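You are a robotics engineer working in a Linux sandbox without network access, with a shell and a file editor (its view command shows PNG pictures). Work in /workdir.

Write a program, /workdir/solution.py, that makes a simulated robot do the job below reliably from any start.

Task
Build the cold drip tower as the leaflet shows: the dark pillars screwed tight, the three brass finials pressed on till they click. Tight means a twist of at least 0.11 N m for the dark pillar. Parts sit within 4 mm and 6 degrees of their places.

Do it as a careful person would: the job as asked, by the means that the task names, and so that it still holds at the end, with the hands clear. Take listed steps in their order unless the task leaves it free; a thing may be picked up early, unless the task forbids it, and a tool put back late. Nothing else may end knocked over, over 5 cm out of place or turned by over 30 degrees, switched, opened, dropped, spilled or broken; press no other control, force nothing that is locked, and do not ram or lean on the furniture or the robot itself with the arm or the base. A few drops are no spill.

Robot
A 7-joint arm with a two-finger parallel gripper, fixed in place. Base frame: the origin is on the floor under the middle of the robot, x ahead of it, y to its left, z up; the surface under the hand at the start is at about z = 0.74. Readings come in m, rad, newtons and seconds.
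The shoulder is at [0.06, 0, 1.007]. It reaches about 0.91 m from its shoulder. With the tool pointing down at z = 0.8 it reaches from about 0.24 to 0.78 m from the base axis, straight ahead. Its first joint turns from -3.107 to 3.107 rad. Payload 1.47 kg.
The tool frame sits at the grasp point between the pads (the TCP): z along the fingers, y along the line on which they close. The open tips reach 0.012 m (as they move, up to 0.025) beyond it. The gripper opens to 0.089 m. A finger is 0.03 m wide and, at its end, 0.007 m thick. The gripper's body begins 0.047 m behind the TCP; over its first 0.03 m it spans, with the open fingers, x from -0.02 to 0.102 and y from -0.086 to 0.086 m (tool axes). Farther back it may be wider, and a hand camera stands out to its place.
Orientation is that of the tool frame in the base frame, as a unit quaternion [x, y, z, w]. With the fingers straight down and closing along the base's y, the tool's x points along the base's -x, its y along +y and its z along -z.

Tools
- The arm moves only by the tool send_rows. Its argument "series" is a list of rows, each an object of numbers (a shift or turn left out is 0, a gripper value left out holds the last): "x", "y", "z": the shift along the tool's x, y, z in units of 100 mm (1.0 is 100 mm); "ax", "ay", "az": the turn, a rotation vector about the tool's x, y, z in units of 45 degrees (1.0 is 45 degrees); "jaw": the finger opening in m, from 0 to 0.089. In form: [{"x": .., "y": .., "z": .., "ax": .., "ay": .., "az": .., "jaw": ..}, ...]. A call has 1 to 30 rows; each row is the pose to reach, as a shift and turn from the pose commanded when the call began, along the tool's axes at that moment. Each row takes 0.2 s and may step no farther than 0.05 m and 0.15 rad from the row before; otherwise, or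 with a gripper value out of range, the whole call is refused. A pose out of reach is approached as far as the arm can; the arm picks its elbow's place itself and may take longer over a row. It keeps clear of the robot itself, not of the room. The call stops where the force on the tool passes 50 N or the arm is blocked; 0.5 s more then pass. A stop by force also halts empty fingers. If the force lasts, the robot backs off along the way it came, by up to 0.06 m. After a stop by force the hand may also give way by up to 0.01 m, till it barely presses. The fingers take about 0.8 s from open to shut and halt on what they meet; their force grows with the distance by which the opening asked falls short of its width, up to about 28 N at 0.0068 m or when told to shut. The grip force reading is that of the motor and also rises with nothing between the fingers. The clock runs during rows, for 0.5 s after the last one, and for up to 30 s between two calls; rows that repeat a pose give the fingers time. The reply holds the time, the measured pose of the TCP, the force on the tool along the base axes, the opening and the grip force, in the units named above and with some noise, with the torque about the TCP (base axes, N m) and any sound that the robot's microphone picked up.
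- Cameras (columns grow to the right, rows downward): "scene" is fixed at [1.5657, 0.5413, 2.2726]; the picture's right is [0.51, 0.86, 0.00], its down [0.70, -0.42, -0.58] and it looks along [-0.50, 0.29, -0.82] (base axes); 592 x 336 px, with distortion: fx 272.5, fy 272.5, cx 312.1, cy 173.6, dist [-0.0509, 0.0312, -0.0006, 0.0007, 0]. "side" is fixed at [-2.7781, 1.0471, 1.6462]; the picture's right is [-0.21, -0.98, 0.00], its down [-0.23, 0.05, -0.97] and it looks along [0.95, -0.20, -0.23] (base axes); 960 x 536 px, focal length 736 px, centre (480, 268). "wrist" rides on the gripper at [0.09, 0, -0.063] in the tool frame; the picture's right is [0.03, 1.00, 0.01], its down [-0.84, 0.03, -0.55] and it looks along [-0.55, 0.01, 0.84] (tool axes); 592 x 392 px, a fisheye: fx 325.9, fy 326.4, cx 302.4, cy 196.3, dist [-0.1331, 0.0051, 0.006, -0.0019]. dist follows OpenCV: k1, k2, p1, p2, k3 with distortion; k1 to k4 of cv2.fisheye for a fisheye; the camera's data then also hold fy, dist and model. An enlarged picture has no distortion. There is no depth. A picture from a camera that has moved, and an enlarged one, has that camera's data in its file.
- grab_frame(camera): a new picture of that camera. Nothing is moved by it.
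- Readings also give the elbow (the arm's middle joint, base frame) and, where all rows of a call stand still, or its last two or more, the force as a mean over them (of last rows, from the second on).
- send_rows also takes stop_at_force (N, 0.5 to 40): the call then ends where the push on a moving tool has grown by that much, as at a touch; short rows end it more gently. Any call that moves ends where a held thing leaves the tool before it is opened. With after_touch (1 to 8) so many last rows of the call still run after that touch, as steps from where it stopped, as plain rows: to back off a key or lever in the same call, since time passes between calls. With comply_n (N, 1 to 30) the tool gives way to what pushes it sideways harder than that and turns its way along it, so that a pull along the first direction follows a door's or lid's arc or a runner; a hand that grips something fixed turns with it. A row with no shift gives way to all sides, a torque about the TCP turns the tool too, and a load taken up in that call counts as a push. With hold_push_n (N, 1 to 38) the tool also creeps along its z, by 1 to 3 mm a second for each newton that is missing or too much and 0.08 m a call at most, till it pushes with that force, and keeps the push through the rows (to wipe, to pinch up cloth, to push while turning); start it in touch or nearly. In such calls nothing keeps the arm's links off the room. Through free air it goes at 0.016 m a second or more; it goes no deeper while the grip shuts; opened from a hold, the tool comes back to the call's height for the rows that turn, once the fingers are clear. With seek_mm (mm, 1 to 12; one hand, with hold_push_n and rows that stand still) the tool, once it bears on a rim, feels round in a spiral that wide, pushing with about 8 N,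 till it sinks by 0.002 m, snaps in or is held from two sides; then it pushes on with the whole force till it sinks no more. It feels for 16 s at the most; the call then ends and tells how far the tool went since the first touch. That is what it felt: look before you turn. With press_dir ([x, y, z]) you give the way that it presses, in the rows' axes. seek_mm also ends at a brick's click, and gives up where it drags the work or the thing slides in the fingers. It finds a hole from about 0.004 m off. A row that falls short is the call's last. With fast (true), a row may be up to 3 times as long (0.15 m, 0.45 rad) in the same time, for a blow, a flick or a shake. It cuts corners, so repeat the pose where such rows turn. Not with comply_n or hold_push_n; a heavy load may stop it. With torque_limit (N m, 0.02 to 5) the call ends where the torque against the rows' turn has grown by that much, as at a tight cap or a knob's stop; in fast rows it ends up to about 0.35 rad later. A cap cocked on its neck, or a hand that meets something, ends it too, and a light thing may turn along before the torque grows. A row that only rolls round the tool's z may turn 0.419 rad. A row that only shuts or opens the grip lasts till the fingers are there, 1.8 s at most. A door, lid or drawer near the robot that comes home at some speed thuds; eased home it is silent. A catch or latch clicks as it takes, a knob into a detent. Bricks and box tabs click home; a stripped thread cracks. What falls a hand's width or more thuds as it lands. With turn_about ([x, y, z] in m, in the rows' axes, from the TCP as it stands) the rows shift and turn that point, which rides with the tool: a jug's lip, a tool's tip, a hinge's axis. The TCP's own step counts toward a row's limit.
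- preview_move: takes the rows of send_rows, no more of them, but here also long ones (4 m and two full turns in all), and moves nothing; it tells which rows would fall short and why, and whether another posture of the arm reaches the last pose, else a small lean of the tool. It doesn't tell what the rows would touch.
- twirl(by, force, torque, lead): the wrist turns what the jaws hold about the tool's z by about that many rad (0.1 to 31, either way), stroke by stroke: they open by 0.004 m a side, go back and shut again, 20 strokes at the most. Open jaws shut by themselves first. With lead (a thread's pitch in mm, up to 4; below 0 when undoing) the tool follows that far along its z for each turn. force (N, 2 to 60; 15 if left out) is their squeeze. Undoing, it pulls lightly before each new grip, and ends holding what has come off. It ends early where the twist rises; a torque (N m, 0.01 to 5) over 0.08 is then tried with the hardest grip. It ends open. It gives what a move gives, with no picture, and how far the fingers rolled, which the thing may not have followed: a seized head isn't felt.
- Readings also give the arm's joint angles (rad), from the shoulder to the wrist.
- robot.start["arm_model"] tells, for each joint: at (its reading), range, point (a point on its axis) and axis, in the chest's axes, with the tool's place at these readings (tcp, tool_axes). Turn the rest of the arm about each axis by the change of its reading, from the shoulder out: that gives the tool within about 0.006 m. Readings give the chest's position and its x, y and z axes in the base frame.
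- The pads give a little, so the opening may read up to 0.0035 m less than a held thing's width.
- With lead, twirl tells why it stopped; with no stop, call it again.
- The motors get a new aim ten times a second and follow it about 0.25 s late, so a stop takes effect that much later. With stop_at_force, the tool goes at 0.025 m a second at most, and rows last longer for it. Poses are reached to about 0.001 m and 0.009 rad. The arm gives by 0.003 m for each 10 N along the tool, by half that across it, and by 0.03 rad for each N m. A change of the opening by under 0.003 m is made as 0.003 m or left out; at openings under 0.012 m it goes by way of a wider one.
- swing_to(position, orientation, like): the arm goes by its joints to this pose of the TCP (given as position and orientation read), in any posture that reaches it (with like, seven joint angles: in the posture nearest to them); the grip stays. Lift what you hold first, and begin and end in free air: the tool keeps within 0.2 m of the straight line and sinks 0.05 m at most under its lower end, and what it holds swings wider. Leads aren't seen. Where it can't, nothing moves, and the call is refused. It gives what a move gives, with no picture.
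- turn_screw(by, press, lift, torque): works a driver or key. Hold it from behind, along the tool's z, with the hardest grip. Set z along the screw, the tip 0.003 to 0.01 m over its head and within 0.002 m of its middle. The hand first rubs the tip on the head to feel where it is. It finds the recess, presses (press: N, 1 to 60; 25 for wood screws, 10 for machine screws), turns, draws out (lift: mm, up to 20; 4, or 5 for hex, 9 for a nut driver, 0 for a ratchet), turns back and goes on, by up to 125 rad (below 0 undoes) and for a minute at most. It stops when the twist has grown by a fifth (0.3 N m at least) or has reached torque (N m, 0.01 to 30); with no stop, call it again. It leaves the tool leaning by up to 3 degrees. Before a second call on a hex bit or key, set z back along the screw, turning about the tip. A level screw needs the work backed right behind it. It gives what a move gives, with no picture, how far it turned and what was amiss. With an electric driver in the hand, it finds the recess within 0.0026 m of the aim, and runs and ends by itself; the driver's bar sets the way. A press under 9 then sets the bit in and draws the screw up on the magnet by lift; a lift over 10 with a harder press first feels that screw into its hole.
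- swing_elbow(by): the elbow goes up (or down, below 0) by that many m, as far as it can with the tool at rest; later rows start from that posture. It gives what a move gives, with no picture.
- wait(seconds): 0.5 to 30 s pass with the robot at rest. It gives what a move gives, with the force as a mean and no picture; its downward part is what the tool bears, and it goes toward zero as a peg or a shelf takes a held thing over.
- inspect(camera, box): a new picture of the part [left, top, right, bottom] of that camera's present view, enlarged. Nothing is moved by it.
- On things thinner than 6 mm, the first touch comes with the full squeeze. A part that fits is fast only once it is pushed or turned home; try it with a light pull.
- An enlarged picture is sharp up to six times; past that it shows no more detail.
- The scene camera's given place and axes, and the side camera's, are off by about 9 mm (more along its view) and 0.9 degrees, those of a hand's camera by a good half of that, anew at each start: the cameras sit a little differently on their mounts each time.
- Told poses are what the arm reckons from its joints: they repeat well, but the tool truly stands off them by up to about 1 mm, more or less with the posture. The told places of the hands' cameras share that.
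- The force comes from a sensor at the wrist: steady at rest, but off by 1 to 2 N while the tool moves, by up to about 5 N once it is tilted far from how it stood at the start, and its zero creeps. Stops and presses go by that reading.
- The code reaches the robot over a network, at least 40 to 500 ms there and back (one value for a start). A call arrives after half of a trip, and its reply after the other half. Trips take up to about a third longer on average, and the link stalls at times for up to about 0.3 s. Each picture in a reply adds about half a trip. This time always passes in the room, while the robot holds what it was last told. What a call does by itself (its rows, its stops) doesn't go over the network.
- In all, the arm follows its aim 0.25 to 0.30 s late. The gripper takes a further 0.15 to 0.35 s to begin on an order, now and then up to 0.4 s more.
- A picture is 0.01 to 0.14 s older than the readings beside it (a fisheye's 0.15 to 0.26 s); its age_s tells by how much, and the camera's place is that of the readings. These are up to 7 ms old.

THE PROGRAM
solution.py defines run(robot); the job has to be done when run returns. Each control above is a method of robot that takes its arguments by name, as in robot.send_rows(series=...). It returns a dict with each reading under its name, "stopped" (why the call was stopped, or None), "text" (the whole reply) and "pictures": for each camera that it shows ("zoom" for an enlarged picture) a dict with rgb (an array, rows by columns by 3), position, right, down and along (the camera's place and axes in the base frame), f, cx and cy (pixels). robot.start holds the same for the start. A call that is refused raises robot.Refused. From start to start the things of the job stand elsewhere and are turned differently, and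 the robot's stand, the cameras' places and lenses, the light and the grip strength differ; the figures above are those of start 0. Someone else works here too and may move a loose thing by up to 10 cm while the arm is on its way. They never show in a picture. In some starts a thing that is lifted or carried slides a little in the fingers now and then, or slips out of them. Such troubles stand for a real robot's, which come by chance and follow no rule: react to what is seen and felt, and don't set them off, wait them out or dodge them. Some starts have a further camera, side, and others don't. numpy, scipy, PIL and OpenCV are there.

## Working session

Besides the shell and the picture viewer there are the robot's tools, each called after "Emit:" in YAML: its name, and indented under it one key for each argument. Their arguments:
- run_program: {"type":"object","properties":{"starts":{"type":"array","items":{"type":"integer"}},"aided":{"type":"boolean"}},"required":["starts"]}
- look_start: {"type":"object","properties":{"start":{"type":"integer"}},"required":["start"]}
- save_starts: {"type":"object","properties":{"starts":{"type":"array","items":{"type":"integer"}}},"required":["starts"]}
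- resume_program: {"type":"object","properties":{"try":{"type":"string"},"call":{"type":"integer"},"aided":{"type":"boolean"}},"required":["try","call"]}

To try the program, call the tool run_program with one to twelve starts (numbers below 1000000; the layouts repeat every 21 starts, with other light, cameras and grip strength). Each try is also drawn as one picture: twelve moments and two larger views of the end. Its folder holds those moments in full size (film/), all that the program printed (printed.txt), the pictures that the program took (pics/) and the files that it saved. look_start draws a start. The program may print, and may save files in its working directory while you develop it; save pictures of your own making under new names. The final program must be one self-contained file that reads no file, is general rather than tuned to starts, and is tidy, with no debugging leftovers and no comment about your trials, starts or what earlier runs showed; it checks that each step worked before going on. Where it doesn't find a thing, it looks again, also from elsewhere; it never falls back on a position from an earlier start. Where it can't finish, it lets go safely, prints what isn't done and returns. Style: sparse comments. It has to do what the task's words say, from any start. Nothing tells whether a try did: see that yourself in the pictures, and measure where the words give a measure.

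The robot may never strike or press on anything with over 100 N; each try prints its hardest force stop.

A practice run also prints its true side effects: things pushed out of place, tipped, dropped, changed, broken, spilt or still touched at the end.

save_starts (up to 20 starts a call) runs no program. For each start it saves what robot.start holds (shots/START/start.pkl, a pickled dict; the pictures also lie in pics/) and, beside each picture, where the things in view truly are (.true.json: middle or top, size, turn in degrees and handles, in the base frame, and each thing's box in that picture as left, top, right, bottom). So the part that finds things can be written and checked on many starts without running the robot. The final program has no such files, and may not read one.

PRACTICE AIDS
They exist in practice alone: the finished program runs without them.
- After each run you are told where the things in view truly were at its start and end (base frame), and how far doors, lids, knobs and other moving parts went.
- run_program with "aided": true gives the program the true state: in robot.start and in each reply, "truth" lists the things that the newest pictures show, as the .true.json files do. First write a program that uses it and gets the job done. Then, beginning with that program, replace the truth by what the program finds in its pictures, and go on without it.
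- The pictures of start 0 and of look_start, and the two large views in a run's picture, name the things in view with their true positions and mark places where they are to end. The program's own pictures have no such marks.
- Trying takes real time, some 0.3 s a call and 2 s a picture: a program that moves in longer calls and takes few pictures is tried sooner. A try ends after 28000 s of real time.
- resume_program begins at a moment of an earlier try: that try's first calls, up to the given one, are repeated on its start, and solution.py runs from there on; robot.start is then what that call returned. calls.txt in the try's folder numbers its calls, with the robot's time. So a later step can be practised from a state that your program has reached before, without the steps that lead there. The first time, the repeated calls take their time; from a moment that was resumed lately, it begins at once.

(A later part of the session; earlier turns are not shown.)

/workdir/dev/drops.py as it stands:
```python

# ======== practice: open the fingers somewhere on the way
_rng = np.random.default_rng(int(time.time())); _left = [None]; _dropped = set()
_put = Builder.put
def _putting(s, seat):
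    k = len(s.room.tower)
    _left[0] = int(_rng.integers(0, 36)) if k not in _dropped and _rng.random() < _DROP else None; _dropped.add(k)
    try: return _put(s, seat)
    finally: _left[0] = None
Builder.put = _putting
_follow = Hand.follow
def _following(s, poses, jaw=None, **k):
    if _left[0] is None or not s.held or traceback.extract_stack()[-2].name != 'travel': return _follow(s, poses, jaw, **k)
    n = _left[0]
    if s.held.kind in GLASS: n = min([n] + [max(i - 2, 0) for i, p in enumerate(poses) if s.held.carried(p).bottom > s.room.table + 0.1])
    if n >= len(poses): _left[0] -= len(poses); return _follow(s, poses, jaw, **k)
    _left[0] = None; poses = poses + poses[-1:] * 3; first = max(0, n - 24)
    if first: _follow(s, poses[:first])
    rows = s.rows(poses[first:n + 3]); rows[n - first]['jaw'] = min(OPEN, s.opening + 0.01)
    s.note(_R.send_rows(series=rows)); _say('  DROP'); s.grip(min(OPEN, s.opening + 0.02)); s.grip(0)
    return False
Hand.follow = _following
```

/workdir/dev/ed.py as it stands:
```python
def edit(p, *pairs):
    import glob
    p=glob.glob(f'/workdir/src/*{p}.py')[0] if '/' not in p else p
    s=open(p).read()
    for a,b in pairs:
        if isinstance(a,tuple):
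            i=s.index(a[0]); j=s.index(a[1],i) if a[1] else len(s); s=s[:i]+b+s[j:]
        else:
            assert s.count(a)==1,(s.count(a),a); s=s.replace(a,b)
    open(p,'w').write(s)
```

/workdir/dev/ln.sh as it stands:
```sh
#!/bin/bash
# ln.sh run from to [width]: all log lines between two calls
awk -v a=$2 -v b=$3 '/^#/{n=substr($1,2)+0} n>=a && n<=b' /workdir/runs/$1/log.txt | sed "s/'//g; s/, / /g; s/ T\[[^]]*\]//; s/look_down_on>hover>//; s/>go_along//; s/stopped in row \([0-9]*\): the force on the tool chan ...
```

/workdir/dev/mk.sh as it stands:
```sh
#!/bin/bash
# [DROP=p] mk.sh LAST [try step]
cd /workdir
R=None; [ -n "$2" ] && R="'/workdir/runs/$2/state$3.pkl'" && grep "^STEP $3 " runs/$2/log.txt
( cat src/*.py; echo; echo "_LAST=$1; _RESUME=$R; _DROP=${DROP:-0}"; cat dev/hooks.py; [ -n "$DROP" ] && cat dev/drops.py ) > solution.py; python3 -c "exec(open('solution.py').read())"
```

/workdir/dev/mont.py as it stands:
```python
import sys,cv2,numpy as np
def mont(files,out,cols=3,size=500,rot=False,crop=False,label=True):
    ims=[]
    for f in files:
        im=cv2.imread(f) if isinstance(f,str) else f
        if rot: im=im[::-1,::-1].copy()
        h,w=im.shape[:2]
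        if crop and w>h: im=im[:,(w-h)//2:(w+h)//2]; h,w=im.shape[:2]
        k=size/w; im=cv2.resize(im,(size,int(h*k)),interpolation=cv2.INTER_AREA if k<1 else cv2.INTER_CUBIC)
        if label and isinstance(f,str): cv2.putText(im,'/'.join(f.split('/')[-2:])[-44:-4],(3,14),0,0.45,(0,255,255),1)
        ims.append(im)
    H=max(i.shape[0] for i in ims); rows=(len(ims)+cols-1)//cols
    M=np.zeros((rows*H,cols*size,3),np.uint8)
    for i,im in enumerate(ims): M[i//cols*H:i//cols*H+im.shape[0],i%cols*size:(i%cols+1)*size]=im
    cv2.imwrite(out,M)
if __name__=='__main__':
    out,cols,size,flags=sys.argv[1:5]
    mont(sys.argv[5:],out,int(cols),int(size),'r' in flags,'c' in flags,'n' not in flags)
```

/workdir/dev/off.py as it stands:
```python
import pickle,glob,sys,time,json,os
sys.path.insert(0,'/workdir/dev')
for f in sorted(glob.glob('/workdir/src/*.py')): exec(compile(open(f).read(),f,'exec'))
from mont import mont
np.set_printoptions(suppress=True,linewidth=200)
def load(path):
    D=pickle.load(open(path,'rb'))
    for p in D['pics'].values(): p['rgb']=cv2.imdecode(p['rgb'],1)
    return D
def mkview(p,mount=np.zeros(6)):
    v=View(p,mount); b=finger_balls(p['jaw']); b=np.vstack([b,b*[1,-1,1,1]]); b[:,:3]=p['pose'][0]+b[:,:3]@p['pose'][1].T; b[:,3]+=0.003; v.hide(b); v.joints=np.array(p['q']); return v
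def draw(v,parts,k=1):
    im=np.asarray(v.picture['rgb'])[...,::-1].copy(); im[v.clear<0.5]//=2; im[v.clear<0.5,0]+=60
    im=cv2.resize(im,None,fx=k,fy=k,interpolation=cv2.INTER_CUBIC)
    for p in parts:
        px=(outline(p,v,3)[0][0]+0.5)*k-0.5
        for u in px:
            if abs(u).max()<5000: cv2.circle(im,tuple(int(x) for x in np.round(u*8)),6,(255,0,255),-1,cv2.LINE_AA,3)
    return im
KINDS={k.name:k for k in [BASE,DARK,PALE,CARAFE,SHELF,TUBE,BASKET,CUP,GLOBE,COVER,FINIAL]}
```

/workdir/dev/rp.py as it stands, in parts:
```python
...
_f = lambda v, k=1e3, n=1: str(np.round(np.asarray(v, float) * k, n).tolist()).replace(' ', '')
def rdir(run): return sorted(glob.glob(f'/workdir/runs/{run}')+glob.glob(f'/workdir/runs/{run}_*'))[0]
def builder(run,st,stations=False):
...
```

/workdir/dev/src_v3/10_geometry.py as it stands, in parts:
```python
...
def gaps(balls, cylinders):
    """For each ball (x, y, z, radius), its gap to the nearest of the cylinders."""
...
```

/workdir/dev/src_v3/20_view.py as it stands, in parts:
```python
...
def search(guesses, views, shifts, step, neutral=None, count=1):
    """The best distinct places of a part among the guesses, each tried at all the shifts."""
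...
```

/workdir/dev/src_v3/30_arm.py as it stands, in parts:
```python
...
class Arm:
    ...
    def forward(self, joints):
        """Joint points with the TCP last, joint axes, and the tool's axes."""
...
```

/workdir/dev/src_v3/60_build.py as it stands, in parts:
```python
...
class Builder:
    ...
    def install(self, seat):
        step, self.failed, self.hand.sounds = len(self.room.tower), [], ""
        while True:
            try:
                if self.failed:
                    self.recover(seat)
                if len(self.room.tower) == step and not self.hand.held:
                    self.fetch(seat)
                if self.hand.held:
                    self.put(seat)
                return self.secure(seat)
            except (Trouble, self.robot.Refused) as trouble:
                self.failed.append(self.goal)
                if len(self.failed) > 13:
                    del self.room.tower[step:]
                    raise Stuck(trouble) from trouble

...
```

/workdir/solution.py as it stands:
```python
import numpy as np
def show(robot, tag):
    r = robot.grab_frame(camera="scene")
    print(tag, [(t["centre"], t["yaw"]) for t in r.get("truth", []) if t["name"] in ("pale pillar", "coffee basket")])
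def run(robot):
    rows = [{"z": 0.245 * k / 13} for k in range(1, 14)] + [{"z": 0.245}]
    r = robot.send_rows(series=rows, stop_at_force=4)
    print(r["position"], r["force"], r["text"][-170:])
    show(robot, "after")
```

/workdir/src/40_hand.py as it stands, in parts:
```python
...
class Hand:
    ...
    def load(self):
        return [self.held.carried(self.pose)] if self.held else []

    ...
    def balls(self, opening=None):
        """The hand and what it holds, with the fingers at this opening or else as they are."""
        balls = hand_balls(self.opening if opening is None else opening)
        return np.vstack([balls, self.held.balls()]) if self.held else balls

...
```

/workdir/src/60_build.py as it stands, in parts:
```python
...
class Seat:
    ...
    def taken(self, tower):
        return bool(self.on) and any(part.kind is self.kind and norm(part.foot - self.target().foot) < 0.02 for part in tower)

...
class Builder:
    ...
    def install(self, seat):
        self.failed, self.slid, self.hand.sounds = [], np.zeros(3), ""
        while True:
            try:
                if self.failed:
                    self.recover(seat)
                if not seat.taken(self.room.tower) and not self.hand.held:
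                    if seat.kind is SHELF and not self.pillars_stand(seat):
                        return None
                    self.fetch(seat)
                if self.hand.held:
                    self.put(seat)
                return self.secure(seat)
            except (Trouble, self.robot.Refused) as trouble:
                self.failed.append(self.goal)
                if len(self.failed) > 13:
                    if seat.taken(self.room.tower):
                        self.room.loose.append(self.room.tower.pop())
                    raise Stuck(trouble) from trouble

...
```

```bash
cd /workdir && cat > /tmp/e.py <<'E'
exec(open('/workdir/dev/ed.py').read())
edit('build',
('''        self.failed, self.slid, self.hand.sounds = [], np.zeros(3), ""
''','''        step, self.failed, self.slid, self.hand.sounds = len(self.room.tower), [], np.zeros(3), ""
'''),
('''                if not seat.taken(self.room.tower) and not self.hand.held:
''','''                if len(self.room.tower) == step and not self.hand.held:
'''),
('''                    if seat.taken(self.room.tower):
                        self.room.loose.append(self.room.tower.pop())
''','''                    del self.room.tower[step:]
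'''))
E
python3 /tmp/e.py; dev/mk.sh 20 061_start141 11
```

```text
STEP 11 round shelf after call 380 cpu 103
```

Emit:
resume_program:
  try: "061_start141"
  call: 380

```text
start 141: the program ran to its end; ended at 1393 s after 339 calls; force stops 0; side effects: none; picture: runs/065_start141/film.png
truly, at the start (base frame, m): tower base middle [0.423, 0.02, 0.763], turned -89.0 degrees; glass carafe middle [0.265, -0.04, 0.794], turned -40.0 degrees; round shelf middle [0.328, 0.217, 0.763], turned -61.0 degrees; round shelf middle [0.512, 0.272, 0.763], turned -38.0 degrees; glass tube middle [0.339, -0.233, 0.79], turned 39.0 degrees; coffee basket middle [0.356, -0.33, 0.782], turned -150.0 degrees; pale pillar middle [0.666, -0.128, 0.847], turned 100.0 degrees; pale pillar middle [0.654, -0.194, 0.847], turned -168.0 degrees; pale pillar middle [0.641, -0.247, 0.847], turned -137.0 degrees; brass drip cup middle [0.58, -0.341, 0.797], turned -106.0 degrees; glass globe middle [0.268, 0.398, 0.799], turned -79.0 degrees; globe cover middle [0.41, 0.431, 0.762], turned 151.0 degrees; dark pillar middle [0.611, -0.126, 0.831], turned -110.0 degrees; dark pillar middle [0.592, -0.188, 0.831], turned -36.0 degrees; dark pillar middle [0.574, -0.25, 0.831], turned -58.0 degrees; brass finial middle [0.566, 0.491, 0.754], turned -43.0 degrees
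truly, at the end (base frame, m): tower base middle [0.422, 0.02, 0.763], turned -90.0 degrees; glass carafe middle [0.423, 0.021, 0.824], turned -10.0 degrees; round shelf middle [0.422, 0.019, 1.046], turned -90.0 degrees; round shelf middle [0.422, 0.02, 0.896], turned -90.0 degrees; glass tube middle [0.422, 0.02, 0.934], turned 82.0 degrees; coffee basket middle [0.423, 0.021, 0.953], turned -91.0 degrees; pale pillar middle [0.493, 0.02, 0.982], turned -96.0 degrees; pale pillar middle [0.387, -0.041, 0.982], turned -157.0 degrees; pale pillar middle [0.386, 0.081, 0.982], turned -47.0 degrees; brass drip cup middle [0.423, 0.019, 1.042], turned -76.0 degrees; glass globe middle [0.422, 0.019, 1.11], turned -143.0 degrees; globe cover middle [0.422, 0.019, 1.175], turned 110.0 degrees; dark pillar middle [0.493, 0.021, 0.839], turned -69.0 degrees; dark pillar middle [0.387, -0.041, 0.839], turned 22.0 degrees; dark pillar middle [0.386, 0.082, 0.839], turned 54.0 degrees; brass finial middle [0.386, -0.042, 1.065], turned -140.0 degrees
The tower is built.
```

```bash
cd /workdir && grep -v "^#" runs/065_start141/log.txt | cut -c1-150 | head -70; cat dev/s.sh; cat dev/ev.py; python3 dev/ev.py 065
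```

```text
STEP 11 round shelf after call 380 cpu 1
  measure 383 pale False 0.25 [493.3,17.1,900.7] moved [0.0,0.0,0.0] axis [-0.0,-0.0] spin 37.6
  measure 385 pale True 0.98 [386.0,81.2,900.7] moved [-2.8,-0.0,0.0] axis [-0.002,-0.001] spin 88.0
  measure 387 pale True 0.88 [386.5,-42.0,900.7] moved [-0.2,-0.5,0.0] axis [0.002,0.002] spin 10.1
  measure 391 pale False 0.28 [493.3,17.1,900.7] moved [0.0,0.0,0.0] axis [-0.0,-0.0] spin 37.6
  measure 395 pale False 0.35 [493.3,17.1,900.7] moved [0.0,0.0,0.0] axis [-0.0,-0.0] spin 37.6
  measure 398 pale False 0.34 [493.3,17.1,900.7] moved [0.0,0.0,0.0] axis [-0.0,-0.0] spin 37.6
  measure 401 pale False 0.44 [493.3,17.1,900.7] moved [0.0,0.0,0.0] axis [-0.0,-0.0] spin 37.6
STEP 10 pale pillar after call 401 cpu 2
  confirm 405 pale None
  examine 417 pale (0.0, '[493.0,17.0,981.0]', 0) -> None [(0.21, '[494.0,29.0,885.0]', 109)]
  TROUBLE 417 there is no pale pillar where one seemed to be
  measure 424 shelf True 0.8 [422.4,19.5,889.9] moved [0.2,0.3,0.0] axis [0.0,0.0] spin 0.3
  strays 439 [(0.38, '[320.0,139.0,807.0]', 133), (0.52, '[585.0,-128.0,776.0]', 90), (0.35, '[368.0,231.0,768.0]', 100), (0.45, '[241.0,132.0,818.0]'
  examine 452 pale (0.0, '[422.0,20.0,1118.0]', 0) -> None [(0.27, '[391.0,36.0,1103.0]', 149)]
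  examine 465 pale (0.52, '[585.0,-128.0,776.0]', 90) -> (0.75, '[585.0,-129.0,777.0]', 90) 
  seek 465 done
  confirm 469 pale (0.98, '[585.0,-129.4,776.5]', 'moved', '[0.1,-0.5,0.0]', 'axis', '[0.185,-0.983,-0.001]')
  grasp 469 pale lean 0.00 pitch 1.57 w 23
  held 480 pale 1.0 foot moved [0.3,0.4,0.2] turned [0.0,0.001,-0.0]
  measure 482 shelf False 0.06 [422.4,19.5,889.9] moved [0.0,0.0,0.0] axis [0.0,0.0] spin 0.3
  lowered 484 True [-0.5,0.5,1.1] F [0.6,-0.2,1.0]
  measure 491 pale True 1.0 [492.7,19.5,900.7] moved [-0.1,-0.9,0.0] axis [-0.0,-0.0] spin 100.0
STEP 11 round shelf after call 491 cpu 52
  measure 496 pale True 0.99 [385.6,81.2,900.7] moved [1.5,1.0,0.0] axis [-0.001,-0.001] spin 89.9
  measure 498 pale True 0.9 [386.0,-41.9,900.7] moved [-2.6,1.0,0.0] axis [0.003,0.002] spin 12.0
  measure 500 pale True 0.99 [492.6,20.2,900.7] moved [-0.1,0.7,0.0] axis [0.001,-0.002] spin 100.0
  confirm 504 shelf (0.98, '[327.9,216.2,762.5]', 'moved', '[-0.4,-0.8,-1.0]', 'axis', '[0.004,0.004,1.0]')
  held 513 shelf 0.98 foot moved [-0.2,0.4,0.5] turned [-0.004,0.004,0.005]
  lowered 515 True [-0.2,-0.0,-0.2] F [0.3,-0.2,0.9]
  measure 523 shelf True 0.85 [421.9,19.9,1040.4] moved [0.2,0.1,0.0] axis [0.0,0.0] spin 0.4
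STEP 12 brass finial after call 523 cpu 55
  confirm 527 finial (1.0, '[274.7,507.7,753.3]', 'moved', '[0.7,0.7,-0.0]', 'axis', '[-0.881,-0.468,0.071]')
  held 543 finial 0.94 foot moved [-0.3,0.3,0.1] turned [-0.0,0.001,0.0]
  measure 545 shelf True 0.88 [422.3,19.7,1040.4] moved [0.5,-0.2,0.0] axis [0.0,0.0] spin 0.2
  lowered 547 True [-0.2,0.6,1.0] F [0.6,-0.5,2.0]
  send_rows 557 20 [0.0,-1.1,19.8] heard: snap
STEP 13 brass finial after call 558 cpu 59
  confirm 565 finial (0.9, '[430.5,546.3,753.3]', 'moved', '[-14.6,18.1,-0.0]', 'axis', '[0.545,-0.836,0.071]')
  confirm 568 finial (1.0, '[429.8,547.0,753.3]', 'moved', '[-0.6,0.6,-0.0]', 'axis', '[0.546,-0.835,0.071]')
  held 579 finial 0.97 foot moved [0.3,0.3,-0.6] turned [-0.0,-0.014,-0.0]
  measure 581 shelf True 0.89 [421.9,19.0,1040.4] moved [-0.4,-0.7,0.0] axis [0.0,0.0] spin -0.0
  lowered 583 True [-0.7,0.2,2.0] F [0.2,-0.3,1.4]
  send_rows 593 20 [-0.2,-1.6,20.6] heard: snap
STEP 14 brass finial after call 594 cpu 64
  confirm 600 finial (1.0, '[566.7,490.8,753.3]', 'moved', '[0.9,-1.3,0.0]', 'axis', '[-0.719,0.692,0.071]')
  held 616 finial 1.0 foot moved [0.5,0.3,-0.4] turned [-0.001,-0.009,-0.0]
  measure 618 shelf True 0.91 [421.9,19.4,1040.4] moved [-0.0,0.4,0.0] axis [0.0,0.0] spin 0.7
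  lowered 620 True [-0.6,-0.1,2.3] F [0.6,0.2,1.7]
  send_rows 631 20 [0.6,1.4,20.2] heard: snap
STEP 15 brass drip cup after call 632 cpu 68
  confirm 638 cup (0.84, '[579.4,-341.3,795.9]', 'moved', '[-0.8,-0.2,0.0]', 'axis', '[0.0,-0.0,1.0]')
  held 648 cup 0.89 foot moved [-0.9,0.2,-0.5] turned [0.001,-0.007,0.0]
  measure 650 shelf True 0.98 [421.9,18.7,1040.4] moved [0.0,-0.7,0.0] axis [0.0,0.0] spin 0.7
  lowered 652 True [0.0,-0.3,0.7] F [0.2,0.0,-1.6]
  measure 659 cup True 0.88 [421.6,18.8,1014.6] moved [-0.5,0.2,0.0] axis [0.0,-0.0] spin 29.7
STEP 16 glass globe after call 659 cpu 71
  confirm 665 globe (0.83, '[268.5,397.5,799.1]', 'moved', '[0.2,-0.4,0.0]', 'axis', '[-0.0,0.0,1.0]')
  held 675 globe 0.92 foot moved [-0.9,0.4,0.9] turned [-0.001,-0.009,0.0]
  measure 677 shelf True 0.85 [422.2,18.6,1040.4] moved [0.2,-0.0,0.0] axis [0.0,0.0] spin 0.7
  lowered 679 True [-0.1,-0.1,0.5] F [0.4,0.1,-1.6]
  measure 686 globe True 0.85 [422.1,18.4,1054.4] moved [0.2,-0.2,0.0] axis [0.0,0.0] spin -60.0
STEP 17 globe cover after call 686 cpu 75
  confirm 691 cover (0.92, '[410.6,431.0,761.5]', 'moved', '[0.1,-0.3,-0.0]', 'axis', '[0.0,0.0,1.0]')
  held 702 cover 0.81 foot moved [-0.2,0.2,1.7] turned [-0.002,-0.0,0.0]
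  measure 704 shelf True 0.89 [422.3,18.9,1040.4] moved [0.2,0.3,0.0] axis [0.0,0.0] spin 0.7
  measure 706 globe True 0.78 [422.4,18.7,1054.4] moved [0.2,0.0,0.0] axis [0.0,0.0] spin -60.0
  lowered 708 True [-0.5,0.0,1.2] F [0.7,0.2,0.3]
  measure 715 cover True 0.93 [421.4,18.5,1156.5] moved [-0.6,0.2,0.0] axis [-0.0,0.0] spin -43.9
END 718
#!/bin/bash
python3 /workdir/dev/sm.py "$@" | sed "s/'//g; s/\.0\([],]\)/\1/g; s/<send_rows[^>]*held thing[^>]*>//g; s/TROUBLE/T/g; s/examine/ex/g; s/ the / /g; s/\(brass\|glass\|round\|coffee\|drip\) //g; s/, / /g; s/ -> /→/g"
import sys,glob,cv2,numpy as np
sys.path.insert(0,'/workdir/dev')
from mont import mont
S=170
def tile(d,n,f):
    im=cv2.imread(f); h,w=im.shape[:2]; s=max(h,w)
    im=cv2.resize(cv2.copyMakeBorder(im,0,s-h,0,s-w,0),(S,S),interpolation=cv2.INTER_AREA)
    cv2.putText(im,f"{d.split('start')[-1]}:{n}",(3,14),0,0.5,(0,255,255),1); return im
ims=[]
for d in [d for a in sys.argv[1:] for d in sorted(glob.glob(f'/workdir/runs/{a}*'))]:
    if 'is built' not in open(d+'/printed.txt').read(): continue
    fs=sorted((int(f.split('/')[-1].split('_')[0]),f) for f in glob.glob(d+'/pics/*.png'))
    W=['wrist' in f for n,f in fs]
    for i,(n,f) in enumerate(fs):
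        if n>125 and W[i] and not W[i-1] and not W[i+1]:
            after=[k for k in range(i+3,min(len(fs),i+16)) if not W[k]][:4]
            row=[tile(d,*fs[k]) for k in [i-3,i-2,i-1,i]+after]; ims+=row+[np.zeros((S,S,3),np.uint8)]*(8-len(row))
half=(len(ims)//8+1)//2*8
mont(ims[:half],'/tmp/a.png',8,S); ims[half:] and mont(ims[half:],'/tmp/b.png',8,S); print(len(ims)//8)
1
```

```bash
cd /workdir && dev/ln.sh 061_start142 528 537 330; echo; dev/ln.sh 061_start141 586 590 330; grep -l "meet" runs/0[3-6]*/log.txt | wc -l; grep "meet" runs/0[3-6]*/log.txt | sed 's/ F\[.*q\[/ q[/' | cut -c1-260
```

```text
#528 1162s fetch>pick>feel 8 {8} p[303.0,138.3,799.3] F[0.5,0.7,-1.3] w18.0 q[0.5,-0.3,-0.0,2.9,-0.0,0.5,-2.4] 
#529 1166s put>bring>hover>travel 13  p[292.8,-76.3,808.4] F[0.7,0.9,-1.1] w18.0 q[-0.1,-0.5,-0.3,3.0,-0.2,0.6,-2.2] 
#530 1170s put>bring>hover>travel 16  p[292.7,-75.8,1205.5] F[0.5,0.8,-1.1] w18.0 q[-0.0,-0.7,-0.1,1.9,-0.1,1.9,-2.2] 
#531 1172s put>bring>hover>travel>swing swing_to  p[332.1,-74.1,1137.0] F[1.3,0.8,-0.1] w18.0 q[-0.8,-0.7,-0.1,2.3,0.7,1.7,-2.1] 
#533 1174s put>bring>hover>travel>swing 13  p[341.3,-98.2,1135.6] F[1.2,1.0,-0.5] w18.0 q[-0.9,-0.7,-0.1,2.4,0.9,1.6,-2.1] out of reach approached as far as the arm can: row 3 (row 3: the arm would meet the robots body; short by 0.005 m and 0.052 rad)
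  send_rows 533  [1.2,1.0,-0.5] out of reach approached as far as the arm can: row 3 (row 3: the arm would meet the robots body; short by 0.005 m and 
  TROUBLE 533 the hand was held up: the arm falls short
#534 1175s recover>still_holding>grip 2  p[341.3,-98.2,1135.5] F[1.1,1.0,-0.6] w18.0 q[-0.9,-0.7,-0.1,2.4,0.9,1.6,-2.1] 
#535 1176s recover>measure_held>zoom>rest 1  p[341.3,-98.2,1135.5] F[1.1,1.0,-0.6] w18.0 q[-0.9,-0.7,-0.1,2.4,0.9,1.6,-2.1] 
  held 536 finial 1.0 foot moved [-0.2,0.2,-0.9] turned [-0.0,-0.008,-0.0]
#537 1180s recover>check_tower>look_at>go>travel 11  p[372.2,-267.7,1115.8] F[1.0,1.0,-0.6] w18.0 q[-1.0,-0.4,-0.2,2.3,0.9,1.3,-2.1] 

#588 1129s recover>seek>examine>go>travel>swing 15  p[181.8,-96.3,967.8] F[0.4,-0.2,0.5] w88.8 q[0.1,-1.9,-0.8,2.9,-0.5,1.8,-0.4] out of reach approached as far as the arm can: row 14 (row 14: the arm would meet the robots body; short by 0.001 m and 0.07 rad)
  send_rows 588  [0.4,-0.2,0.5] out of reach approached as far as the arm can: row 14 (row 14: the arm would meet the robots body; short by 0.001 m an
  TROUBLE 588 the hand was held up: the arm falls short
#589 1131s recover>seek>examine>go>travel>swing swing_to  p[206.8,-100.8,1037.2] F[0.1,-0.1,0.5] w88.8 q[-0.0,-1.3,-0.4,2.6,-0.3,1.7,-0.5] 
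#590 1132s recover>seek>examine>go>travel>swing swing_to  p[309.9,-20.6,1040.5] F[0.2,-0.3,0.4] w88.8 q[-0.0,-0.7,-0.0,2.4,-0.1,1.5,-0.6] 
6
runs/032_start42/log.txt:#1684 3473s fetch>find>sweep>go>travel>swing 7  p[-132.4,407.9,1223.2] q[2.6,-0.3,-0.5,1.7,-0.2,1.4,0.2] out of reach, approached as far as the arm can: row 2 (row 2: the arm would meet the robot's body; short by 0.022 m and 0.052 rad)
runs/032_start42/log.txt:  send_rows 1684  [1.0,0.8,-0.1] out of reach, approached as far as the arm can: row 2 (row 2: the arm would meet the robot's body; short by 0.022 m and 
runs/032_start42/log.txt:#1687 3476s recover>release 4  p[-132.3,407.9,1223.2] q[2.6,-0.3,-0.5,1.7,-0.2,1.4,0.2] out of reach, approached as far as the arm can: row 1 (row 1: the arm would meet the robot's body; short by 0.007 m and 0.0 rad)
runs/032_start42/log.txt:  send_rows 1687  [0.9,0.8,-0.2] out of reach, approached as far as the arm can: row 1 (row 1: the arm would meet the robot's body; short by 0.007 m and 
runs/032_start42/log.txt:#1717 3512s fetch>find>sweep>go>travel>swing 7  p[-131.9,407.4,1223.1] q[2.7,-0.3,-0.5,1.7,-0.2,1.4,0.2] out of reach, approached as far as the arm can: row 2 (row 2: the arm would meet the robot's body; short by 0.022 m and 0.052 rad)
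runs/032_start42/log.txt:  send_rows 1717  [1.1,0.8,-0.2] out of reach, approached as far as the arm can: row 2 (row 2: the arm would meet the robot's body; short by 0.022 m and 
runs/032_start42/log.txt:#1720 3515s recover>release 4  p[-131.9,407.4,1223.1] q[2.7,-0.3,-0.5,1.7,-0.2,1.4,0.2] out of reach, approached as far as the arm can: row 1 (row 1: the arm would meet the robot's body; short by 0.007 m and 0.0 rad)
runs/032_start42/log.txt:  send_rows 1720  [1.1,0.8,-0.1] out of reach, approached as far as the arm can: row 1 (row 1: the arm would meet the robot's body; short by 0.007 m and 
runs/032_start42/log.txt:#1751 3555s fetch>find>sweep>go>travel>swing 7  p[-142.2,402.1,1222.4] q[3.1,-0.4,-0.7,1.7,-0.4,1.4,0.3] out of reach, approached as far as the arm can: row 2 (row 2: the arm would meet the robot's body; short by 0.011 m and 0.017 rad)
runs/032_start42/log.txt:  send_rows 1751  [0.8,0.7,0.2] out of reach, approached as far as the arm can: row 2 (row 2: the arm would meet the robot's body; short by 0.011 m and 
runs/032_start42/log.txt:#1754 3558s recover>release 4  p[-141.9,402.5,1222.3] q[3.1,-0.4,-0.7,1.7,-0.4,1.4,0.3] out of reach, approached as far as the arm can: row 1 (row 1: the arm would meet the robot's body; short by 0.007 m and 0.0 rad)
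runs/032_start42/log.txt:  send_rows 1754  [0.8,0.7,-0.1] out of reach, approached as far as the arm can: row 1 (row 1: the arm would meet the robot's body; short by 0.007 m and 
runs/032_start42/log.txt:#1785 3596s fetch>find>sweep>go>travel>swing 7  p[-122.0,412.6,1222.7] q[1.9,-0.3,0.1,1.7,0.0,1.4,0.0] out of reach, approached as far as the arm can: row 1 (row 1: the arm would meet the robot's body; short by 0.011 m and 0.017 rad)
runs/032_start42/log.txt:  send_rows 1785  [0.9,0.9,-0.4] out of reach, approached as far as the arm can: row 1 (row 1: the arm would meet the robot's body; short by 0.011 m and 
runs/032_start48/log.txt:#324 736s recover>seek>examine>go>travel>swing 7  p[-227.1,474.1,1103.2] q[2.9,-0.2,-0.7,2.0,-0.2,0.8,0.1] out of reach, approached as far as the arm can: row 1 (row 1: the arm would meet the robot's body; short by 0.02 m and 0.07 rad)
runs/032_start48/log.txt:  send_rows 324  [0.3,1.7,-0.1] out of reach, approached as far as the arm can: row 1 (row 1: the arm would meet the robot's body; short by 0.02 m and 0
runs/032_start48/log.txt:#326 737s recover>seek>examine>go>travel>swing 8  p[-227.1,474.1,1103.2] q[2.9,-0.2,-0.7,2.0,-0.2,0.8,0.1] out of reach, approached as far as the arm can: row 1 (row 1: the arm would meet the robot's body; short by 0.021 m and 0.052 ra
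runs/032_start48/log.txt:  send_rows 326  [0.3,1.5,-0.1] out of reach, approached as far as the arm can: row 1 (row 1: the arm would meet the robot's body; short by 0.021 m and 
runs/032_start48/log.txt:#354 780s recover>seek>examine>go>travel>swing 7  p[-227.6,474.2,1104.1] q[2.9,-0.2,-0.7,2.0,-0.2,0.8,0.1] out of reach, approached as far as the arm can: row 1 (row 1: the arm would meet the robot's body; short by 0.019 m and 0.07 rad
runs/032_start48/log.txt:  send_rows 354  [0.2,1.9,0.2] out of reach, approached as far as the arm can: row 1 (row 1: the arm would meet the robot's body; short by 0.019 m and 
runs/032_start48/log.txt:#356 781s recover>seek>examine>go>travel>swing 8  p[-227.5,474.2,1103.8] q[2.9,-0.2,-0.7,2.0,-0.2,0.8,0.1] out of reach, approached as far as the arm can: row 1 (row 1: the arm would meet the robot's body; short by 0.021 m and 0.052 ra
runs/032_start48/log.txt:  send_rows 356  [0.3,1.8,0.0] out of reach, approached as far as the arm can: row 1 (row 1: the arm would meet the robot's body; short by 0.021 m and 
runs/032_start48/log.txt:#384 823s recover>seek>examine>go>travel>swing 7  p[-227.0,474.1,1103.7] q[2.8,-0.2,-0.7,2.0,-0.2,0.8,0.1] out of reach, approached as far as the arm can: row 1 (row 1: the arm would meet the robot's body; short by 0.02 m and 0.07 rad)
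runs/032_start48/log.txt:  send_rows 384  [0.5,1.7,0.0] out of reach, approached as far as the arm can: row 1 (row 1: the arm would meet the robot's body; short by 0.02 m and 0
runs/032_start48/log.txt:#386 824s recover>seek>examine>go>travel>swing 8  p[-227.0,474.1,1103.7] q[2.8,-0.2,-0.7,2.0,-0.2,0.8,0.1] out of reach, approached as far as the arm can: row 1 (row 1: the arm would meet the robot's body; short by 0.02 m and 0.052 rad
runs/032_start48/log.txt:  send_rows 386  [0.5,1.7,-0.1] out of reach, approached as far as the arm can: row 1 (row 1: the arm would meet the robot's body; short by 0.02 m and 0
runs/032_start48/log.txt:#414 866s recover>seek>examine>go>travel>swing 7  p[-227.4,473.8,1103.5] q[2.8,-0.2,-0.6,2.0,-0.2,0.8,0.1] out of reach, approached as far as the arm can: row 1 (row 1: the arm would meet the robot's body; short by 0.02 m and 0.07 rad)
runs/032_start48/log.txt:  send_rows 414  [0.4,1.7,0.2] out of reach, approached as far as the arm can: row 1 (row 1: the arm would meet the robot's body; short by 0.02 m and 0
runs/032_start48/log.txt:#416 867s recover>seek>examine>go>travel>swing 8  p[-227.4,473.8,1103.5] q[2.8,-0.2,-0.6,2.0,-0.2,0.8,0.1] out of reach, approached as far as the arm can: row 1 (row 1: the arm would meet the robot's body; short by 0.02 m and 0.052 rad
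runs/032_start48/log.txt:  send_rows 416  [0.5,1.8,0.2] out of reach, approached as far as the arm can: row 1 (row 1: the arm would meet the robot's body; short by 0.02 m and 0
runs/032_start48/log.txt:#444 909s recover>seek>examine>go>travel>swing 7  p[-227.0,473.9,1103.4] q[2.8,-0.2,-0.7,2.0,-0.2,0.8,0.1] out of reach, approached as far as the arm can: row 1 (row 1: the arm would meet the robot's body; short by 0.019 m and 0.07 rad
runs/032_start48/log.txt:  send_rows 444  [0.3,2.0,-0.1] out of reach, approached as far as the arm can: row 1 (row 1: the arm would meet the robot's body; short by 0.019 m and 
runs/032_start48/log.txt:#446 910s recover>seek>examine>go>travel>swing 8  p[-227.0,473.9,1103.4] q[2.8,-0.2,-0.7,2.0,-0.2,0.8,0.1] out of reach, approached as far as the arm can: row 1 (row 1: the arm would meet the robot's body; short by 0.02 m and 0.052 rad
runs/032_start48/log.txt:  send_rows 446  [0.3,2.0,-0.1] out of reach, approached as far as the arm can: row 1 (row 1: the arm would meet the robot's body; short by 0.02 m and 0
runs/032_start48/log.txt:#474 954s recover>seek>examine>go>travel>swing 7  p[-227.2,473.8,1103.1] q[2.9,-0.2,-0.7,2.0,-0.2,0.8,0.2] out of reach, approached as far as the arm can: row 1 (row 1: the arm would meet the robot's body; short by 0.02 m and 0.07 rad)
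runs/032_start48/log.txt:  send_rows 474  [0.5,1.9,0.0] out of reach, approached as far as the arm can: row 1 (row 1: the arm would meet the robot's body; short by 0.02 m and 0
runs/032_start48/log.txt:#476 955s recover>seek>examine>go>travel>swing 8  p[-227.2,473.8,1103.1] q[2.9,-0.2,-0.7,2.0,-0.2,0.8,0.2] out of reach, approached as far as the arm can: row 1 (row 1: the arm would meet the robot's body; short by 0.021 m and 0.052 ra
runs/032_start48/log.txt:  send_rows 476  [0.5,1.8,0.0] out of reach, approached as far as the arm can: row 1 (row 1: the arm would meet the robot's body; short by 0.021 m and 
runs/032_start48/log.txt:#504 996s recover>seek>examine>go>travel>swing 7  p[-227.2,474.5,1103.1] q[2.8,-0.2,-0.6,2.0,-0.2,0.8,0.1] out of reach, approached as far as the arm can: row 1 (row 1: the arm would meet the robot's body; short by 0.02 m and 0.07 rad)
runs/032_start48/log.txt:  send_rows 504  [0.3,2.0,0.1] out of reach, approached as far as the arm can: row 1 (row 1: the arm would meet the robot's body; short by 0.02 m and 0
runs/032_start48/log.txt:#506 998s recover>seek>examine>go>travel>swing 8  p[-227.2,474.5,1103.1] q[2.8,-0.2,-0.6,2.0,-0.2,0.8,0.1] out of reach, approached as far as the arm can: row 1 (row 1: the arm would meet the robot's body; short by 0.02 m and 0.052 rad
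runs/032_start48/log.txt:  send_rows 506  [0.4,1.9,0.0] out of reach, approached as far as the arm can: row 1 (row 1: the arm would meet the robot's body; short by 0.02 m and 0
runs/032_start48/log.txt:#534 1041s recover>seek>examine>go>travel>swing 7  p[-227.0,473.7,1103.5] q[2.9,-0.2,-0.7,2.0,-0.2,0.8,0.1] out of reach, approached as far as the arm can: row 1 (row 1: the arm would meet the robot's body; short by 0.02 m and 0.07 rad
runs/032_start48/log.txt:  send_rows 534  [0.6,1.8,0.2] out of reach, approached as far as the arm can: row 1 (row 1: the arm would meet the robot's body; short by 0.02 m and 0
runs/032_start48/log.txt:#536 1042s recover>seek>examine>go>travel>swing 8  p[-227.0,473.7,1103.5] q[2.9,-0.2,-0.7,2.0,-0.2,0.8,0.1] out of reach, approached as far as the arm can: row 1 (row 1: the arm would meet the robot's body; short by 0.021 m and 0.052 r
runs/032_start48/log.txt:  send_rows 536  [0.5,1.8,0.1] out of reach, approached as far as the arm can: row 1 (row 1: the arm would meet the robot's body; short by 0.021 m and 
runs/032_start48/log.txt:#564 1084s recover>seek>examine>go>travel>swing 7  p[-227.0,473.8,1103.6] q[2.8,-0.2,-0.6,2.0,-0.2,0.8,0.1] out of reach, approached as far as the arm can: row 1 (row 1: the arm would meet the robot's body; short by 0.019 m and 0.07 ra
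runs/032_start48/log.txt:  send_rows 564  [0.5,2.1,0.1] out of reach, approached as far as the arm can: row 1 (row 1: the arm would meet the robot's body; short by 0.019 m and 
runs/032_start48/log.txt:#566 1085s recover>seek>examine>go>travel>swing 8  p[-227.0,473.8,1103.6] q[2.8,-0.2,-0.6,2.0,-0.2,0.8,0.1] out of reach, approached as far as the arm can: row 1 (row 1: the arm would meet the robot's body; short by 0.02 m and 0.052 ra
runs/032_start48/log.txt:  send_rows 566  [0.3,2.1,0.2] out of reach, approached as far as the arm can: row 1 (row 1: the arm would meet the robot's body; short by 0.02 m and 0
runs/032_start48/log.txt:#594 1126s recover>seek>examine>go>travel>swing 7  p[-227.1,474.4,1103.4] q[2.8,-0.2,-0.6,2.0,-0.2,0.8,0.1] out of reach, approached as far as the arm can: row 1 (row 1: the arm would meet the robot's body; short by 0.02 m and 0.07 rad
runs/032_start48/log.txt:  send_rows 594  [0.5,1.8,0.4] out of reach, approached as far as the arm can: row 1 (row 1: the arm would meet the robot's body; short by 0.02 m and 0
runs/032_start48/log.txt:#596 1127s recover>seek>examine>go>travel>swing 8  p[-227.1,474.4,1103.4] q[2.8,-0.2,-0.6,2.0,-0.2,0.8,0.1] out of reach, approached as far as the arm can: row 1 (row 1: the arm would meet the robot's body; short by 0.02 m and 0.052 ra
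runs/032_start48/log.txt:  send_rows 596  [0.4,1.8,0.5] out of reach, approached as far as the arm can: row 1 (row 1: the arm would meet the robot's body; short by 0.02 m and 0
runs/032_start48/log.txt:#624 1167s recover>seek>examine>go>travel>swing 7  p[-226.7,474.2,1103.5] q[2.9,-0.2,-0.7,2.0,-0.2,0.8,0.1] out of reach, approached as far as the arm can: row 1 (row 1: the arm would meet the robot's body; short by 0.02 m and 0.07 rad
runs/032_start48/log.txt:  send_rows 624  [0.5,1.9,0.3] out of reach, approached as far as the arm can: row 1 (row 1: the arm would meet the robot's body; short by 0.02 m and 0
runs/032_start48/log.txt:#626 1168s recover>seek>examine>go>travel>swing 8  p[-226.7,474.2,1103.5] q[2.9,-0.2,-0.7,2.0,-0.2,0.8,0.1] out of reach, approached as far as the arm can: row 1 (row 1: the arm would meet the robot's body; short by 0.02 m and 0.052 ra
runs/032_start48/log.txt:  send_rows 626  [0.5,1.8,0.3] out of reach, approached as far as the arm can: row 1 (row 1: the arm would meet the robot's body; short by 0.02 m and 0
runs/032_start48/log.txt:#654 1210s recover>seek>examine>go>travel>swing 7  p[-227.1,475.1,1104.3] q[2.8,-0.2,-0.6,2.0,-0.2,0.8,0.1] out of reach, approached as far as the arm can: row 1 (row 1: the arm would meet the robot's body; short by 0.018 m and 0.07 ra
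runs/032_start48/log.txt:  send_rows 654  [0.5,1.9,0.1] out of reach, approached as far as the arm can: row 1 (row 1: the arm would meet the robot's body; short by 0.018 m and 
runs/032_start48/log.txt:#656 1211s recover>seek>examine>go>travel>swing 8  p[-227.0,475.0,1104.2] q[2.8,-0.2,-0.6,2.0,-0.2,0.8,0.1] out of reach, approached as far as the arm can: row 1 (row 1: the arm would meet the robot's body; short by 0.02 m and 0.052 ra
runs/032_start48/log.txt:  send_rows 656  [0.6,1.7,0.1] out of reach, approached as far as the arm can: row 1 (row 1: the arm would meet the robot's body; short by 0.02 m and 0
runs/032_start48/log.txt:#684 1251s recover>seek>examine>go>travel>swing 7  p[-227.4,474.3,1103.7] q[2.8,-0.2,-0.6,2.0,-0.2,0.8,0.1] out of reach, approached as far as the arm can: row 1 (row 1: the arm would meet the robot's body; short by 0.02 m and 0.07 rad
runs/032_start48/log.txt:  send_rows 684  [0.5,1.9,0.2] out of reach, approached as far as the arm can: row 1 (row 1: the arm would meet the robot's body; short by 0.02 m and 0
runs/032_start48/log.txt:#686 1252s recover>seek>examine>go>travel>swing 8  p[-227.4,474.3,1103.7] q[2.8,-0.2,-0.6,2.0,-0.2,0.8,0.1] out of reach, approached as far as the arm can: row 1 (row 1: the arm would meet the robot's body; short by 0.02 m and 0.052 ra
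runs/032_start48/log.txt:  send_rows 686  [0.6,1.8,0.2] out of reach, approached as far as the arm can: row 1 (row 1: the arm would meet the robot's body; short by 0.02 m and 0
runs/032_start57/log.txt:#542 1110s put>lower>feel 12 {'stop_at_force': 4} p[372.9,-51.4,1075.5] q[-0.3,-1.2,-0.5,3.1,1.3,0.9,-1.9] out of reach, approached as far as the arm can: row 10 (row 10: the arm would meet the robot's body; short by 0.004 m and 0.0 ra
runs/032_start57/log.txt:  send_rows 542  [2.2,0.3,1.8] out of reach, approached as far as the arm can: row 10 (row 10: the arm would meet the robot's body; short by 0.004 m an
runs/044_start79/log.txt:#543 1281s put>bring>hover>travel>swing 13  p[338.6,-87.1,1137.7] q[-0.9,-0.7,-0.1,2.4,0.8,1.6,-2.1] out of reach, approached as far as the arm can: row 2 (row 2: the arm would meet the robot's body; short by 0.005 m and 0.052 rad)
runs/044_start79/log.txt:  send_rows 543  [-0.3,-1.2,-1.4] out of reach, approached as far as the arm can: row 2 (row 2: the arm would meet the robot's body; short by 0.005 m and 
runs/061_start141/log.txt:#588 1129s recover>seek>examine>go>travel>swing 15  p[181.8,-96.3,967.8] q[0.1,-1.9,-0.8,2.9,-0.5,1.8,-0.4] out of reach, approached as far as the arm can: row 14 (row 14: the arm would meet the robot's body; short by 0.001 m and 0.07
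runs/061_start141/log.txt:  send_rows 588  [0.4,-0.2,0.5] out of reach, approached as far as the arm can: row 14 (row 14: the arm would meet the robot's body; short by 0.001 m an
runs/061_start141/log.txt:#1413 2496s fetch>find>seek>examine>go>travel 10  p[156.9,-100.4,1015.8] q[-0.4,-1.6,-0.6,2.8,-0.2,1.7,-1.0] out of reach, approached as far as the arm can: row 9 (row 9: the arm would meet the robot's body; short by 0.035 m and 0.0 r
runs/061_start141/log.txt:  send_rows 1413  [0.8,0.7,-0.7] out of reach, approached as far as the arm can: row 9 (row 9: the arm would meet the robot's body; short by 0.035 m and 
runs/061_start142/log.txt:#533 1174s put>bring>hover>travel>swing 13  p[341.3,-98.2,1135.6] q[-0.9,-0.7,-0.1,2.4,0.9,1.6,-2.1] out of reach, approached as far as the arm can: row 3 (row 3: the arm would meet the robot's body; short by 0.005 m and 0.052 rad)
runs/061_start142/log.txt:  send_rows 533  [1.2,1.0,-0.5] out of reach, approached as far as the arm can: row 3 (row 3: the arm would meet the robot's body; short by 0.005 m and 
```

```bash
cd /workdir && cat > /tmp/t.py <<'E'
exec(open('/workdir/dev/rp.py').read())
import re
b=builder('061_start142',12); arm=b.hand.arm
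M=np.vstack(MAST)
def g(q):
    x=gaps(arm.balls(np.array(q)),M); return round(x.min()*1e3), int(x.argmin())
p=pickle.load(open(rdir('061_start142')+'/p0536.pkl','rb')); print(p['q'], g(p['q']), _f(gaps(arm.balls(p['q']),M)), _f(arm.forward(p['q'])[0][3]))
for q in ([-0.3,-1.2,-0.5,3.1,1.3,0.9,-1.9],[0.1,-1.9,-0.8,2.9,-0.5,1.8,-0.4],[-0.4,-1.6,-0.6,2.8,-0.2,1.7,-1.0],[2.6,-0.3,-0.5,1.7,-0.2,1.4,0.2]): print(q,g(q))
res=[]
for f in glob.glob('/workdir/runs/0[4-6]*/log.txt'):
    for l in open(f):
        m=re.search(r' q(\[[^]]*\])',l)
        if m and l[0]=='#':
            q=eval(m.group(1))
            if q[1]<-0.3 and q[0]<0: res.append((g(q),q,'meet' in l,f.split('/')[-2],l.split()[0],l.split()[2][-30:]))
res.sort(key=lambda r:r[0])
seen=set()
for r in res[:200]:
    if (r[3],r[2]) not in seen: seen.add((r[3],r[2])); print(r)
E
python3 /tmp/t.py | cut -c1-200 | head -24; dev/ln.sh 061_start142 537 556 130
```

```text
[-0.911 -0.744 -0.101  2.436  0.859  1.606 -2.066] (71, 7) [310.8,336.3,297.5,242.4,172.5,128.0,81.7,70.7,306.7,378.6,383.2,394.3] [-42.3,123.3,1257.9]
[-0.3, -1.2, -0.5, 3.1, 1.3, 0.9, -1.9] (111, 6)
[0.1, -1.9, -0.8, 2.9, -0.5, 1.8, -0.4] (241, 6)
[-0.4, -1.6, -0.6, 2.8, -0.2, 1.7, -1.0] (104, 6)
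[2.6, -0.3, -0.5, 1.7, -0.2, 1.4, 0.2] (-14, 8)
((25, 5), [-0.7, -0.7, -0.3, 1.5, 0.4, 2.2, -1.2], False, '061_start141', '#1412', 'd>seek>examine>go>travel>swing')
((30, 6), [-0.3, -1.0, 0.3, 2.8, -1.4, 0.9, 1.8], False, '044_start79', '#508', 'put>bring>hover>travel')
((30, 6), [-0.3, -1.0, 0.3, 2.8, -1.4, 1.0, 1.8], False, '061_start142', '#492', 'put>bring>hover>travel')
((72, 6), [-0.3, -0.9, 0.1, 2.8, 2.4, 0.4, -2.4], False, '051_start119', '#522', 'put>bring>hover>travel')
((75, 6), [-0.3, -0.9, -0.0, 2.6, 0.0, 1.4, 0.9], False, '043_start78', '#247', 'd>seek>examine>go>travel>swing')
((76, 6), [-0.2, -1.0, 0.0, 2.7, 2.0, 0.4, -2.1], False, '040_start73', '#567', 'ecure>press>hover>travel>swing')
((76, 6), [-0.2, -0.4, 0.2, 1.9, 0.1, 1.6, -0.0], False, '065_start141', '#646', 'put>bring>hover>travel')
((76, 6), [-0.2, -0.4, 0.2, 1.9, 0.1, 1.6, -0.0], False, '044_start78', '#667', 'put>bring>hover>travel')
((79, 6), [-0.2, -1.0, -0.0, 2.8, -0.1, 1.2, -2.1], False, '042_start95', '#336', 'r>seek>examine>go>travel>swing')
((81, 6), [-0.9, -0.7, -0.1, 2.4, 0.8, 1.6, -2.1], True, '044_start79', '#543', 'put>bring>hover>travel>swing')
((81, 6), [-0.9, -0.7, -0.1, 2.4, 0.9, 1.6, -2.1], True, '061_start142', '#533', 'put>bring>hover>travel>swing')
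((83, 6), [-0.6, -0.5, -0.0, 2.1, -0.0, 1.4, 0.1], False, '043_start74', '#596', 'ook_down_on>hover>travel>swing')
((86, 6), [-0.4, -0.6, -0.0, 2.3, -0.0, 1.0, -0.0], False, '043_start81', '#34', '>sight_inserts>go>travel>swing')
((86, 6), [-0.3, -0.9, -0.0, 2.9, 2.3, 0.6, -2.4], False, '061_start140', '#515', 'put>lower>settle')
((86, 6), [-0.3, -0.9, -0.0, 2.9, 2.3, 0.6, -2.4], False, '044_start77', '#502', 'put>lower>settle')
((86, 6), [-0.4, -0.6, -0.0, 2.3, -0.0, 1.0, 0.1], False, '042_start102', '#34', '>sight_inserts>go>travel>swing')
((86, 7), [-1.2, -0.4, 0.0, 2.1, 0.0, 1.1, 0.0], False, '057_start133', '#639', 'recover>seek>go>travel>swing')
#537 1180s recover>check_tower>look_at>go>travel 11  p[372.2,-267.7,1115.8] F[1.0,1.0,-0.6] w18.0 q[-1.0,-0.4,-0.2,2.3,0.9,1.3,-2.
#538 1186s recover>check_tower>look_at>go>travel 26  p[371.8,-267.3,1279.6] F[0.5,1.1,-0.9] w18.0 q[-0.8,0.1,0.1,1.0,-0.0,2.1,-0.0
#539 1188s recover>check_tower>frame>rest 1  p[371.8,-267.3,1279.6] F[0.6,1.0,-1.1] w18.0 q[-0.8,0.1,0.1,1.0,-0.0,2.1,-0.0] 
#541 1189s recover>check_tower>zoom>rest 1  p[371.8,-267.3,1279.6] F[0.6,1.0,-1.0] w18.0 q[-0.8,0.1,0.1,1.0,-0.0,2.1,-0.0] 
#543 1190s recover>check_tower>track>measure>zoom>rest 1  p[371.8,-267.3,1279.6] F[0.6,0.9,-1.1] w18.0 q[-0.8,0.1,0.1,1.0,-0.0,2.1
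  measure 544 shelf True 0.95 [360.8,-250.0,1007.0] moved [-0.3,0.1,0.0] axis [0.0,0.0] spin -37.3
#545 1198s put>bring>hover>travel 30  p[287.6,-282.8,1090.0] F[1.4,0.8,-0.3] w17.7 q[-1.3,-0.0,-0.3,2.2,1.1,2.0,-2.3] 
#546 1199s put>bring>measure_held>zoom>rest 1  p[287.5,-282.9,1089.8] F[1.5,0.8,-0.4] w17.7 q[-1.3,-0.0,-0.3,2.2,1.1,2.0,-2.3] 
  held 547 finial 1.0 foot moved [-0.4,0.3,-0.9] turned [-0.0,-0.004,-0.0]
#548 1201s put>track>measure>zoom>rest 1  p[287.5,-282.9,1089.9] F[1.5,0.9,-0.4] w17.7 q[-1.3,-0.0,-0.3,2.2,1.1,2.0,-2.3] 
  measure 549 shelf True 0.9 [360.6,-250.6,1007.0] moved [-0.2,-0.6,0.0] axis [0.0,0.0] spin -37.3
#550 1204s put>lower>settle 9 {5} p[287.7,-283.2,1053.9] F[1.0,0.6,-0.4] w17.7 q[-1.3,0.0,-0.3,2.3,1.1,1.9,-2.4] 
#551 1205s put>lower>settle 2  p[288.6,-281.8,1054.1] F[1.4,1.0,-0.3] w17.7 q[-1.3,0.0,-0.3,2.3,1.1,1.9,-2.4] 
#552 1206s put>lower>settle 2  p[288.8,-283.1,1054.1] F[1.2,1.0,-0.7] w17.7 q[-1.3,0.0,-0.3,2.3,1.1,2.0,-2.4] 
#553 1207s put>lower>settle 2  p[287.4,-282.9,1053.9] F[1.4,1.1,-0.2] w17.7 q[-1.3,0.0,-0.3,2.3,1.1,2.0,-2.4] 
#554 1210s put>lower>feel 12 {4} p[287.7,-283.1,1041.4] F[1.6,1.0,1.1] w17.7 q[-1.3,0.1,-0.3,2.3,1.1,1.9,-2.4] touch9
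  lowered 554 True [-0.8,-0.0,1.1] F [1.6,1.0,1.1]
#555 1212s secure>release>grip 2  p[287.6,-283.0,1041.4] F[1.3,0.9,0.2] w30.0 q[-1.3,0.1,-0.3,2.3,1.1,1.9,-2.4] 
#556 1213s secure>release 4  p[287.7,-282.6,1061.1] F[1.1,0.8,-0.2] w30.0 q[-1.3,0.0,-0.3,2.3,1.1,2.0,-2.4] 
```

```bash
cd /workdir && (timeout 500 python3 dev/fuzz.py 0 3 0 > /tmp/f1.txt 2>&1 & timeout 500 python3 dev/fuzz.py 16 19 0 > /tmp/f2.txt 2>&1; wait); cut -c1-170 /tmp/f1.txt /tmp/f2.txt | tail -14; dev/mk.sh 20
```

```text
0 L0 r0.44 s0.97 23s ok 
1 L1 r0.51 s0.93 27s ok 
2 L2 r0.38 s1.03 25s ok 
16 L16 r0.40 s0.97 28s ok 13 <the brass finial had to be laid anew@_inst>fetch> 
17 L17 r0.50 s0.99 27s ok 
18 L18 r0.47 s0.96 29s ok 
```

Emit:
run_program:
  starts: [138,143,144,145,147,148,149]

```text
start 138: the simulator could not run this start; take another

start 143: the simulator could not run this start; take another

start 144: the simulator could not run this start; take another

start 145: the simulator could not run this start; take another

start 147: the simulator could not run this start; take another

start 148: the simulator could not run this start; take another

start 149: the simulator could not run this start; take another
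```

```bash
cd /workdir; df -h /workdir /tmp; free -m; du -sh runs; ls runs | tail -10; ls runs/066* 2>/dev/null | head; ps aux --sort=-%mem | head -5 | cut -c1-160
```

```text
Filesystem      Size  Used Avail Use% Mounted on
/dev/vda        252G   19G   63G  24% /
/dev/vda        252G   19G   63G  24% /
               total        used        free      shared  buff/cache   available
Mem:            3984         436        3337          13         506        3548
Swap:              0           0           0
17G	runs
063_start141
064_start141
065_start141
066_start138
066_start143
066_start144
066_start145
066_start147
066_start148
066_start149
runs/066_start138:
log.txt
p0006.pkl
p0009.pkl
p0012.pkl
p0015.pkl
p0018.pkl
p0021.pkl
p0024.pkl
p0027.pkl
USER       PID %CPU %MEM    VSZ   RSS TTY      STAT START   TIME COMMAND
root         1  0.4  0.3  68480 15876 ?        S<Ll Jan04   9:23 /process_api --firecracker-init --addr 0.0.0.0:2024 --max-ws-buffer-size 32768 --block-local-co
agent      451  0.0  0.1   6496  5468 ?        Ss   Jan04   0:01 bash /dev/fd/3
agent    20071  0.0  0.1   7112  4236 ?        R    21:25   0:00 ps aux --sort=-%mem
```

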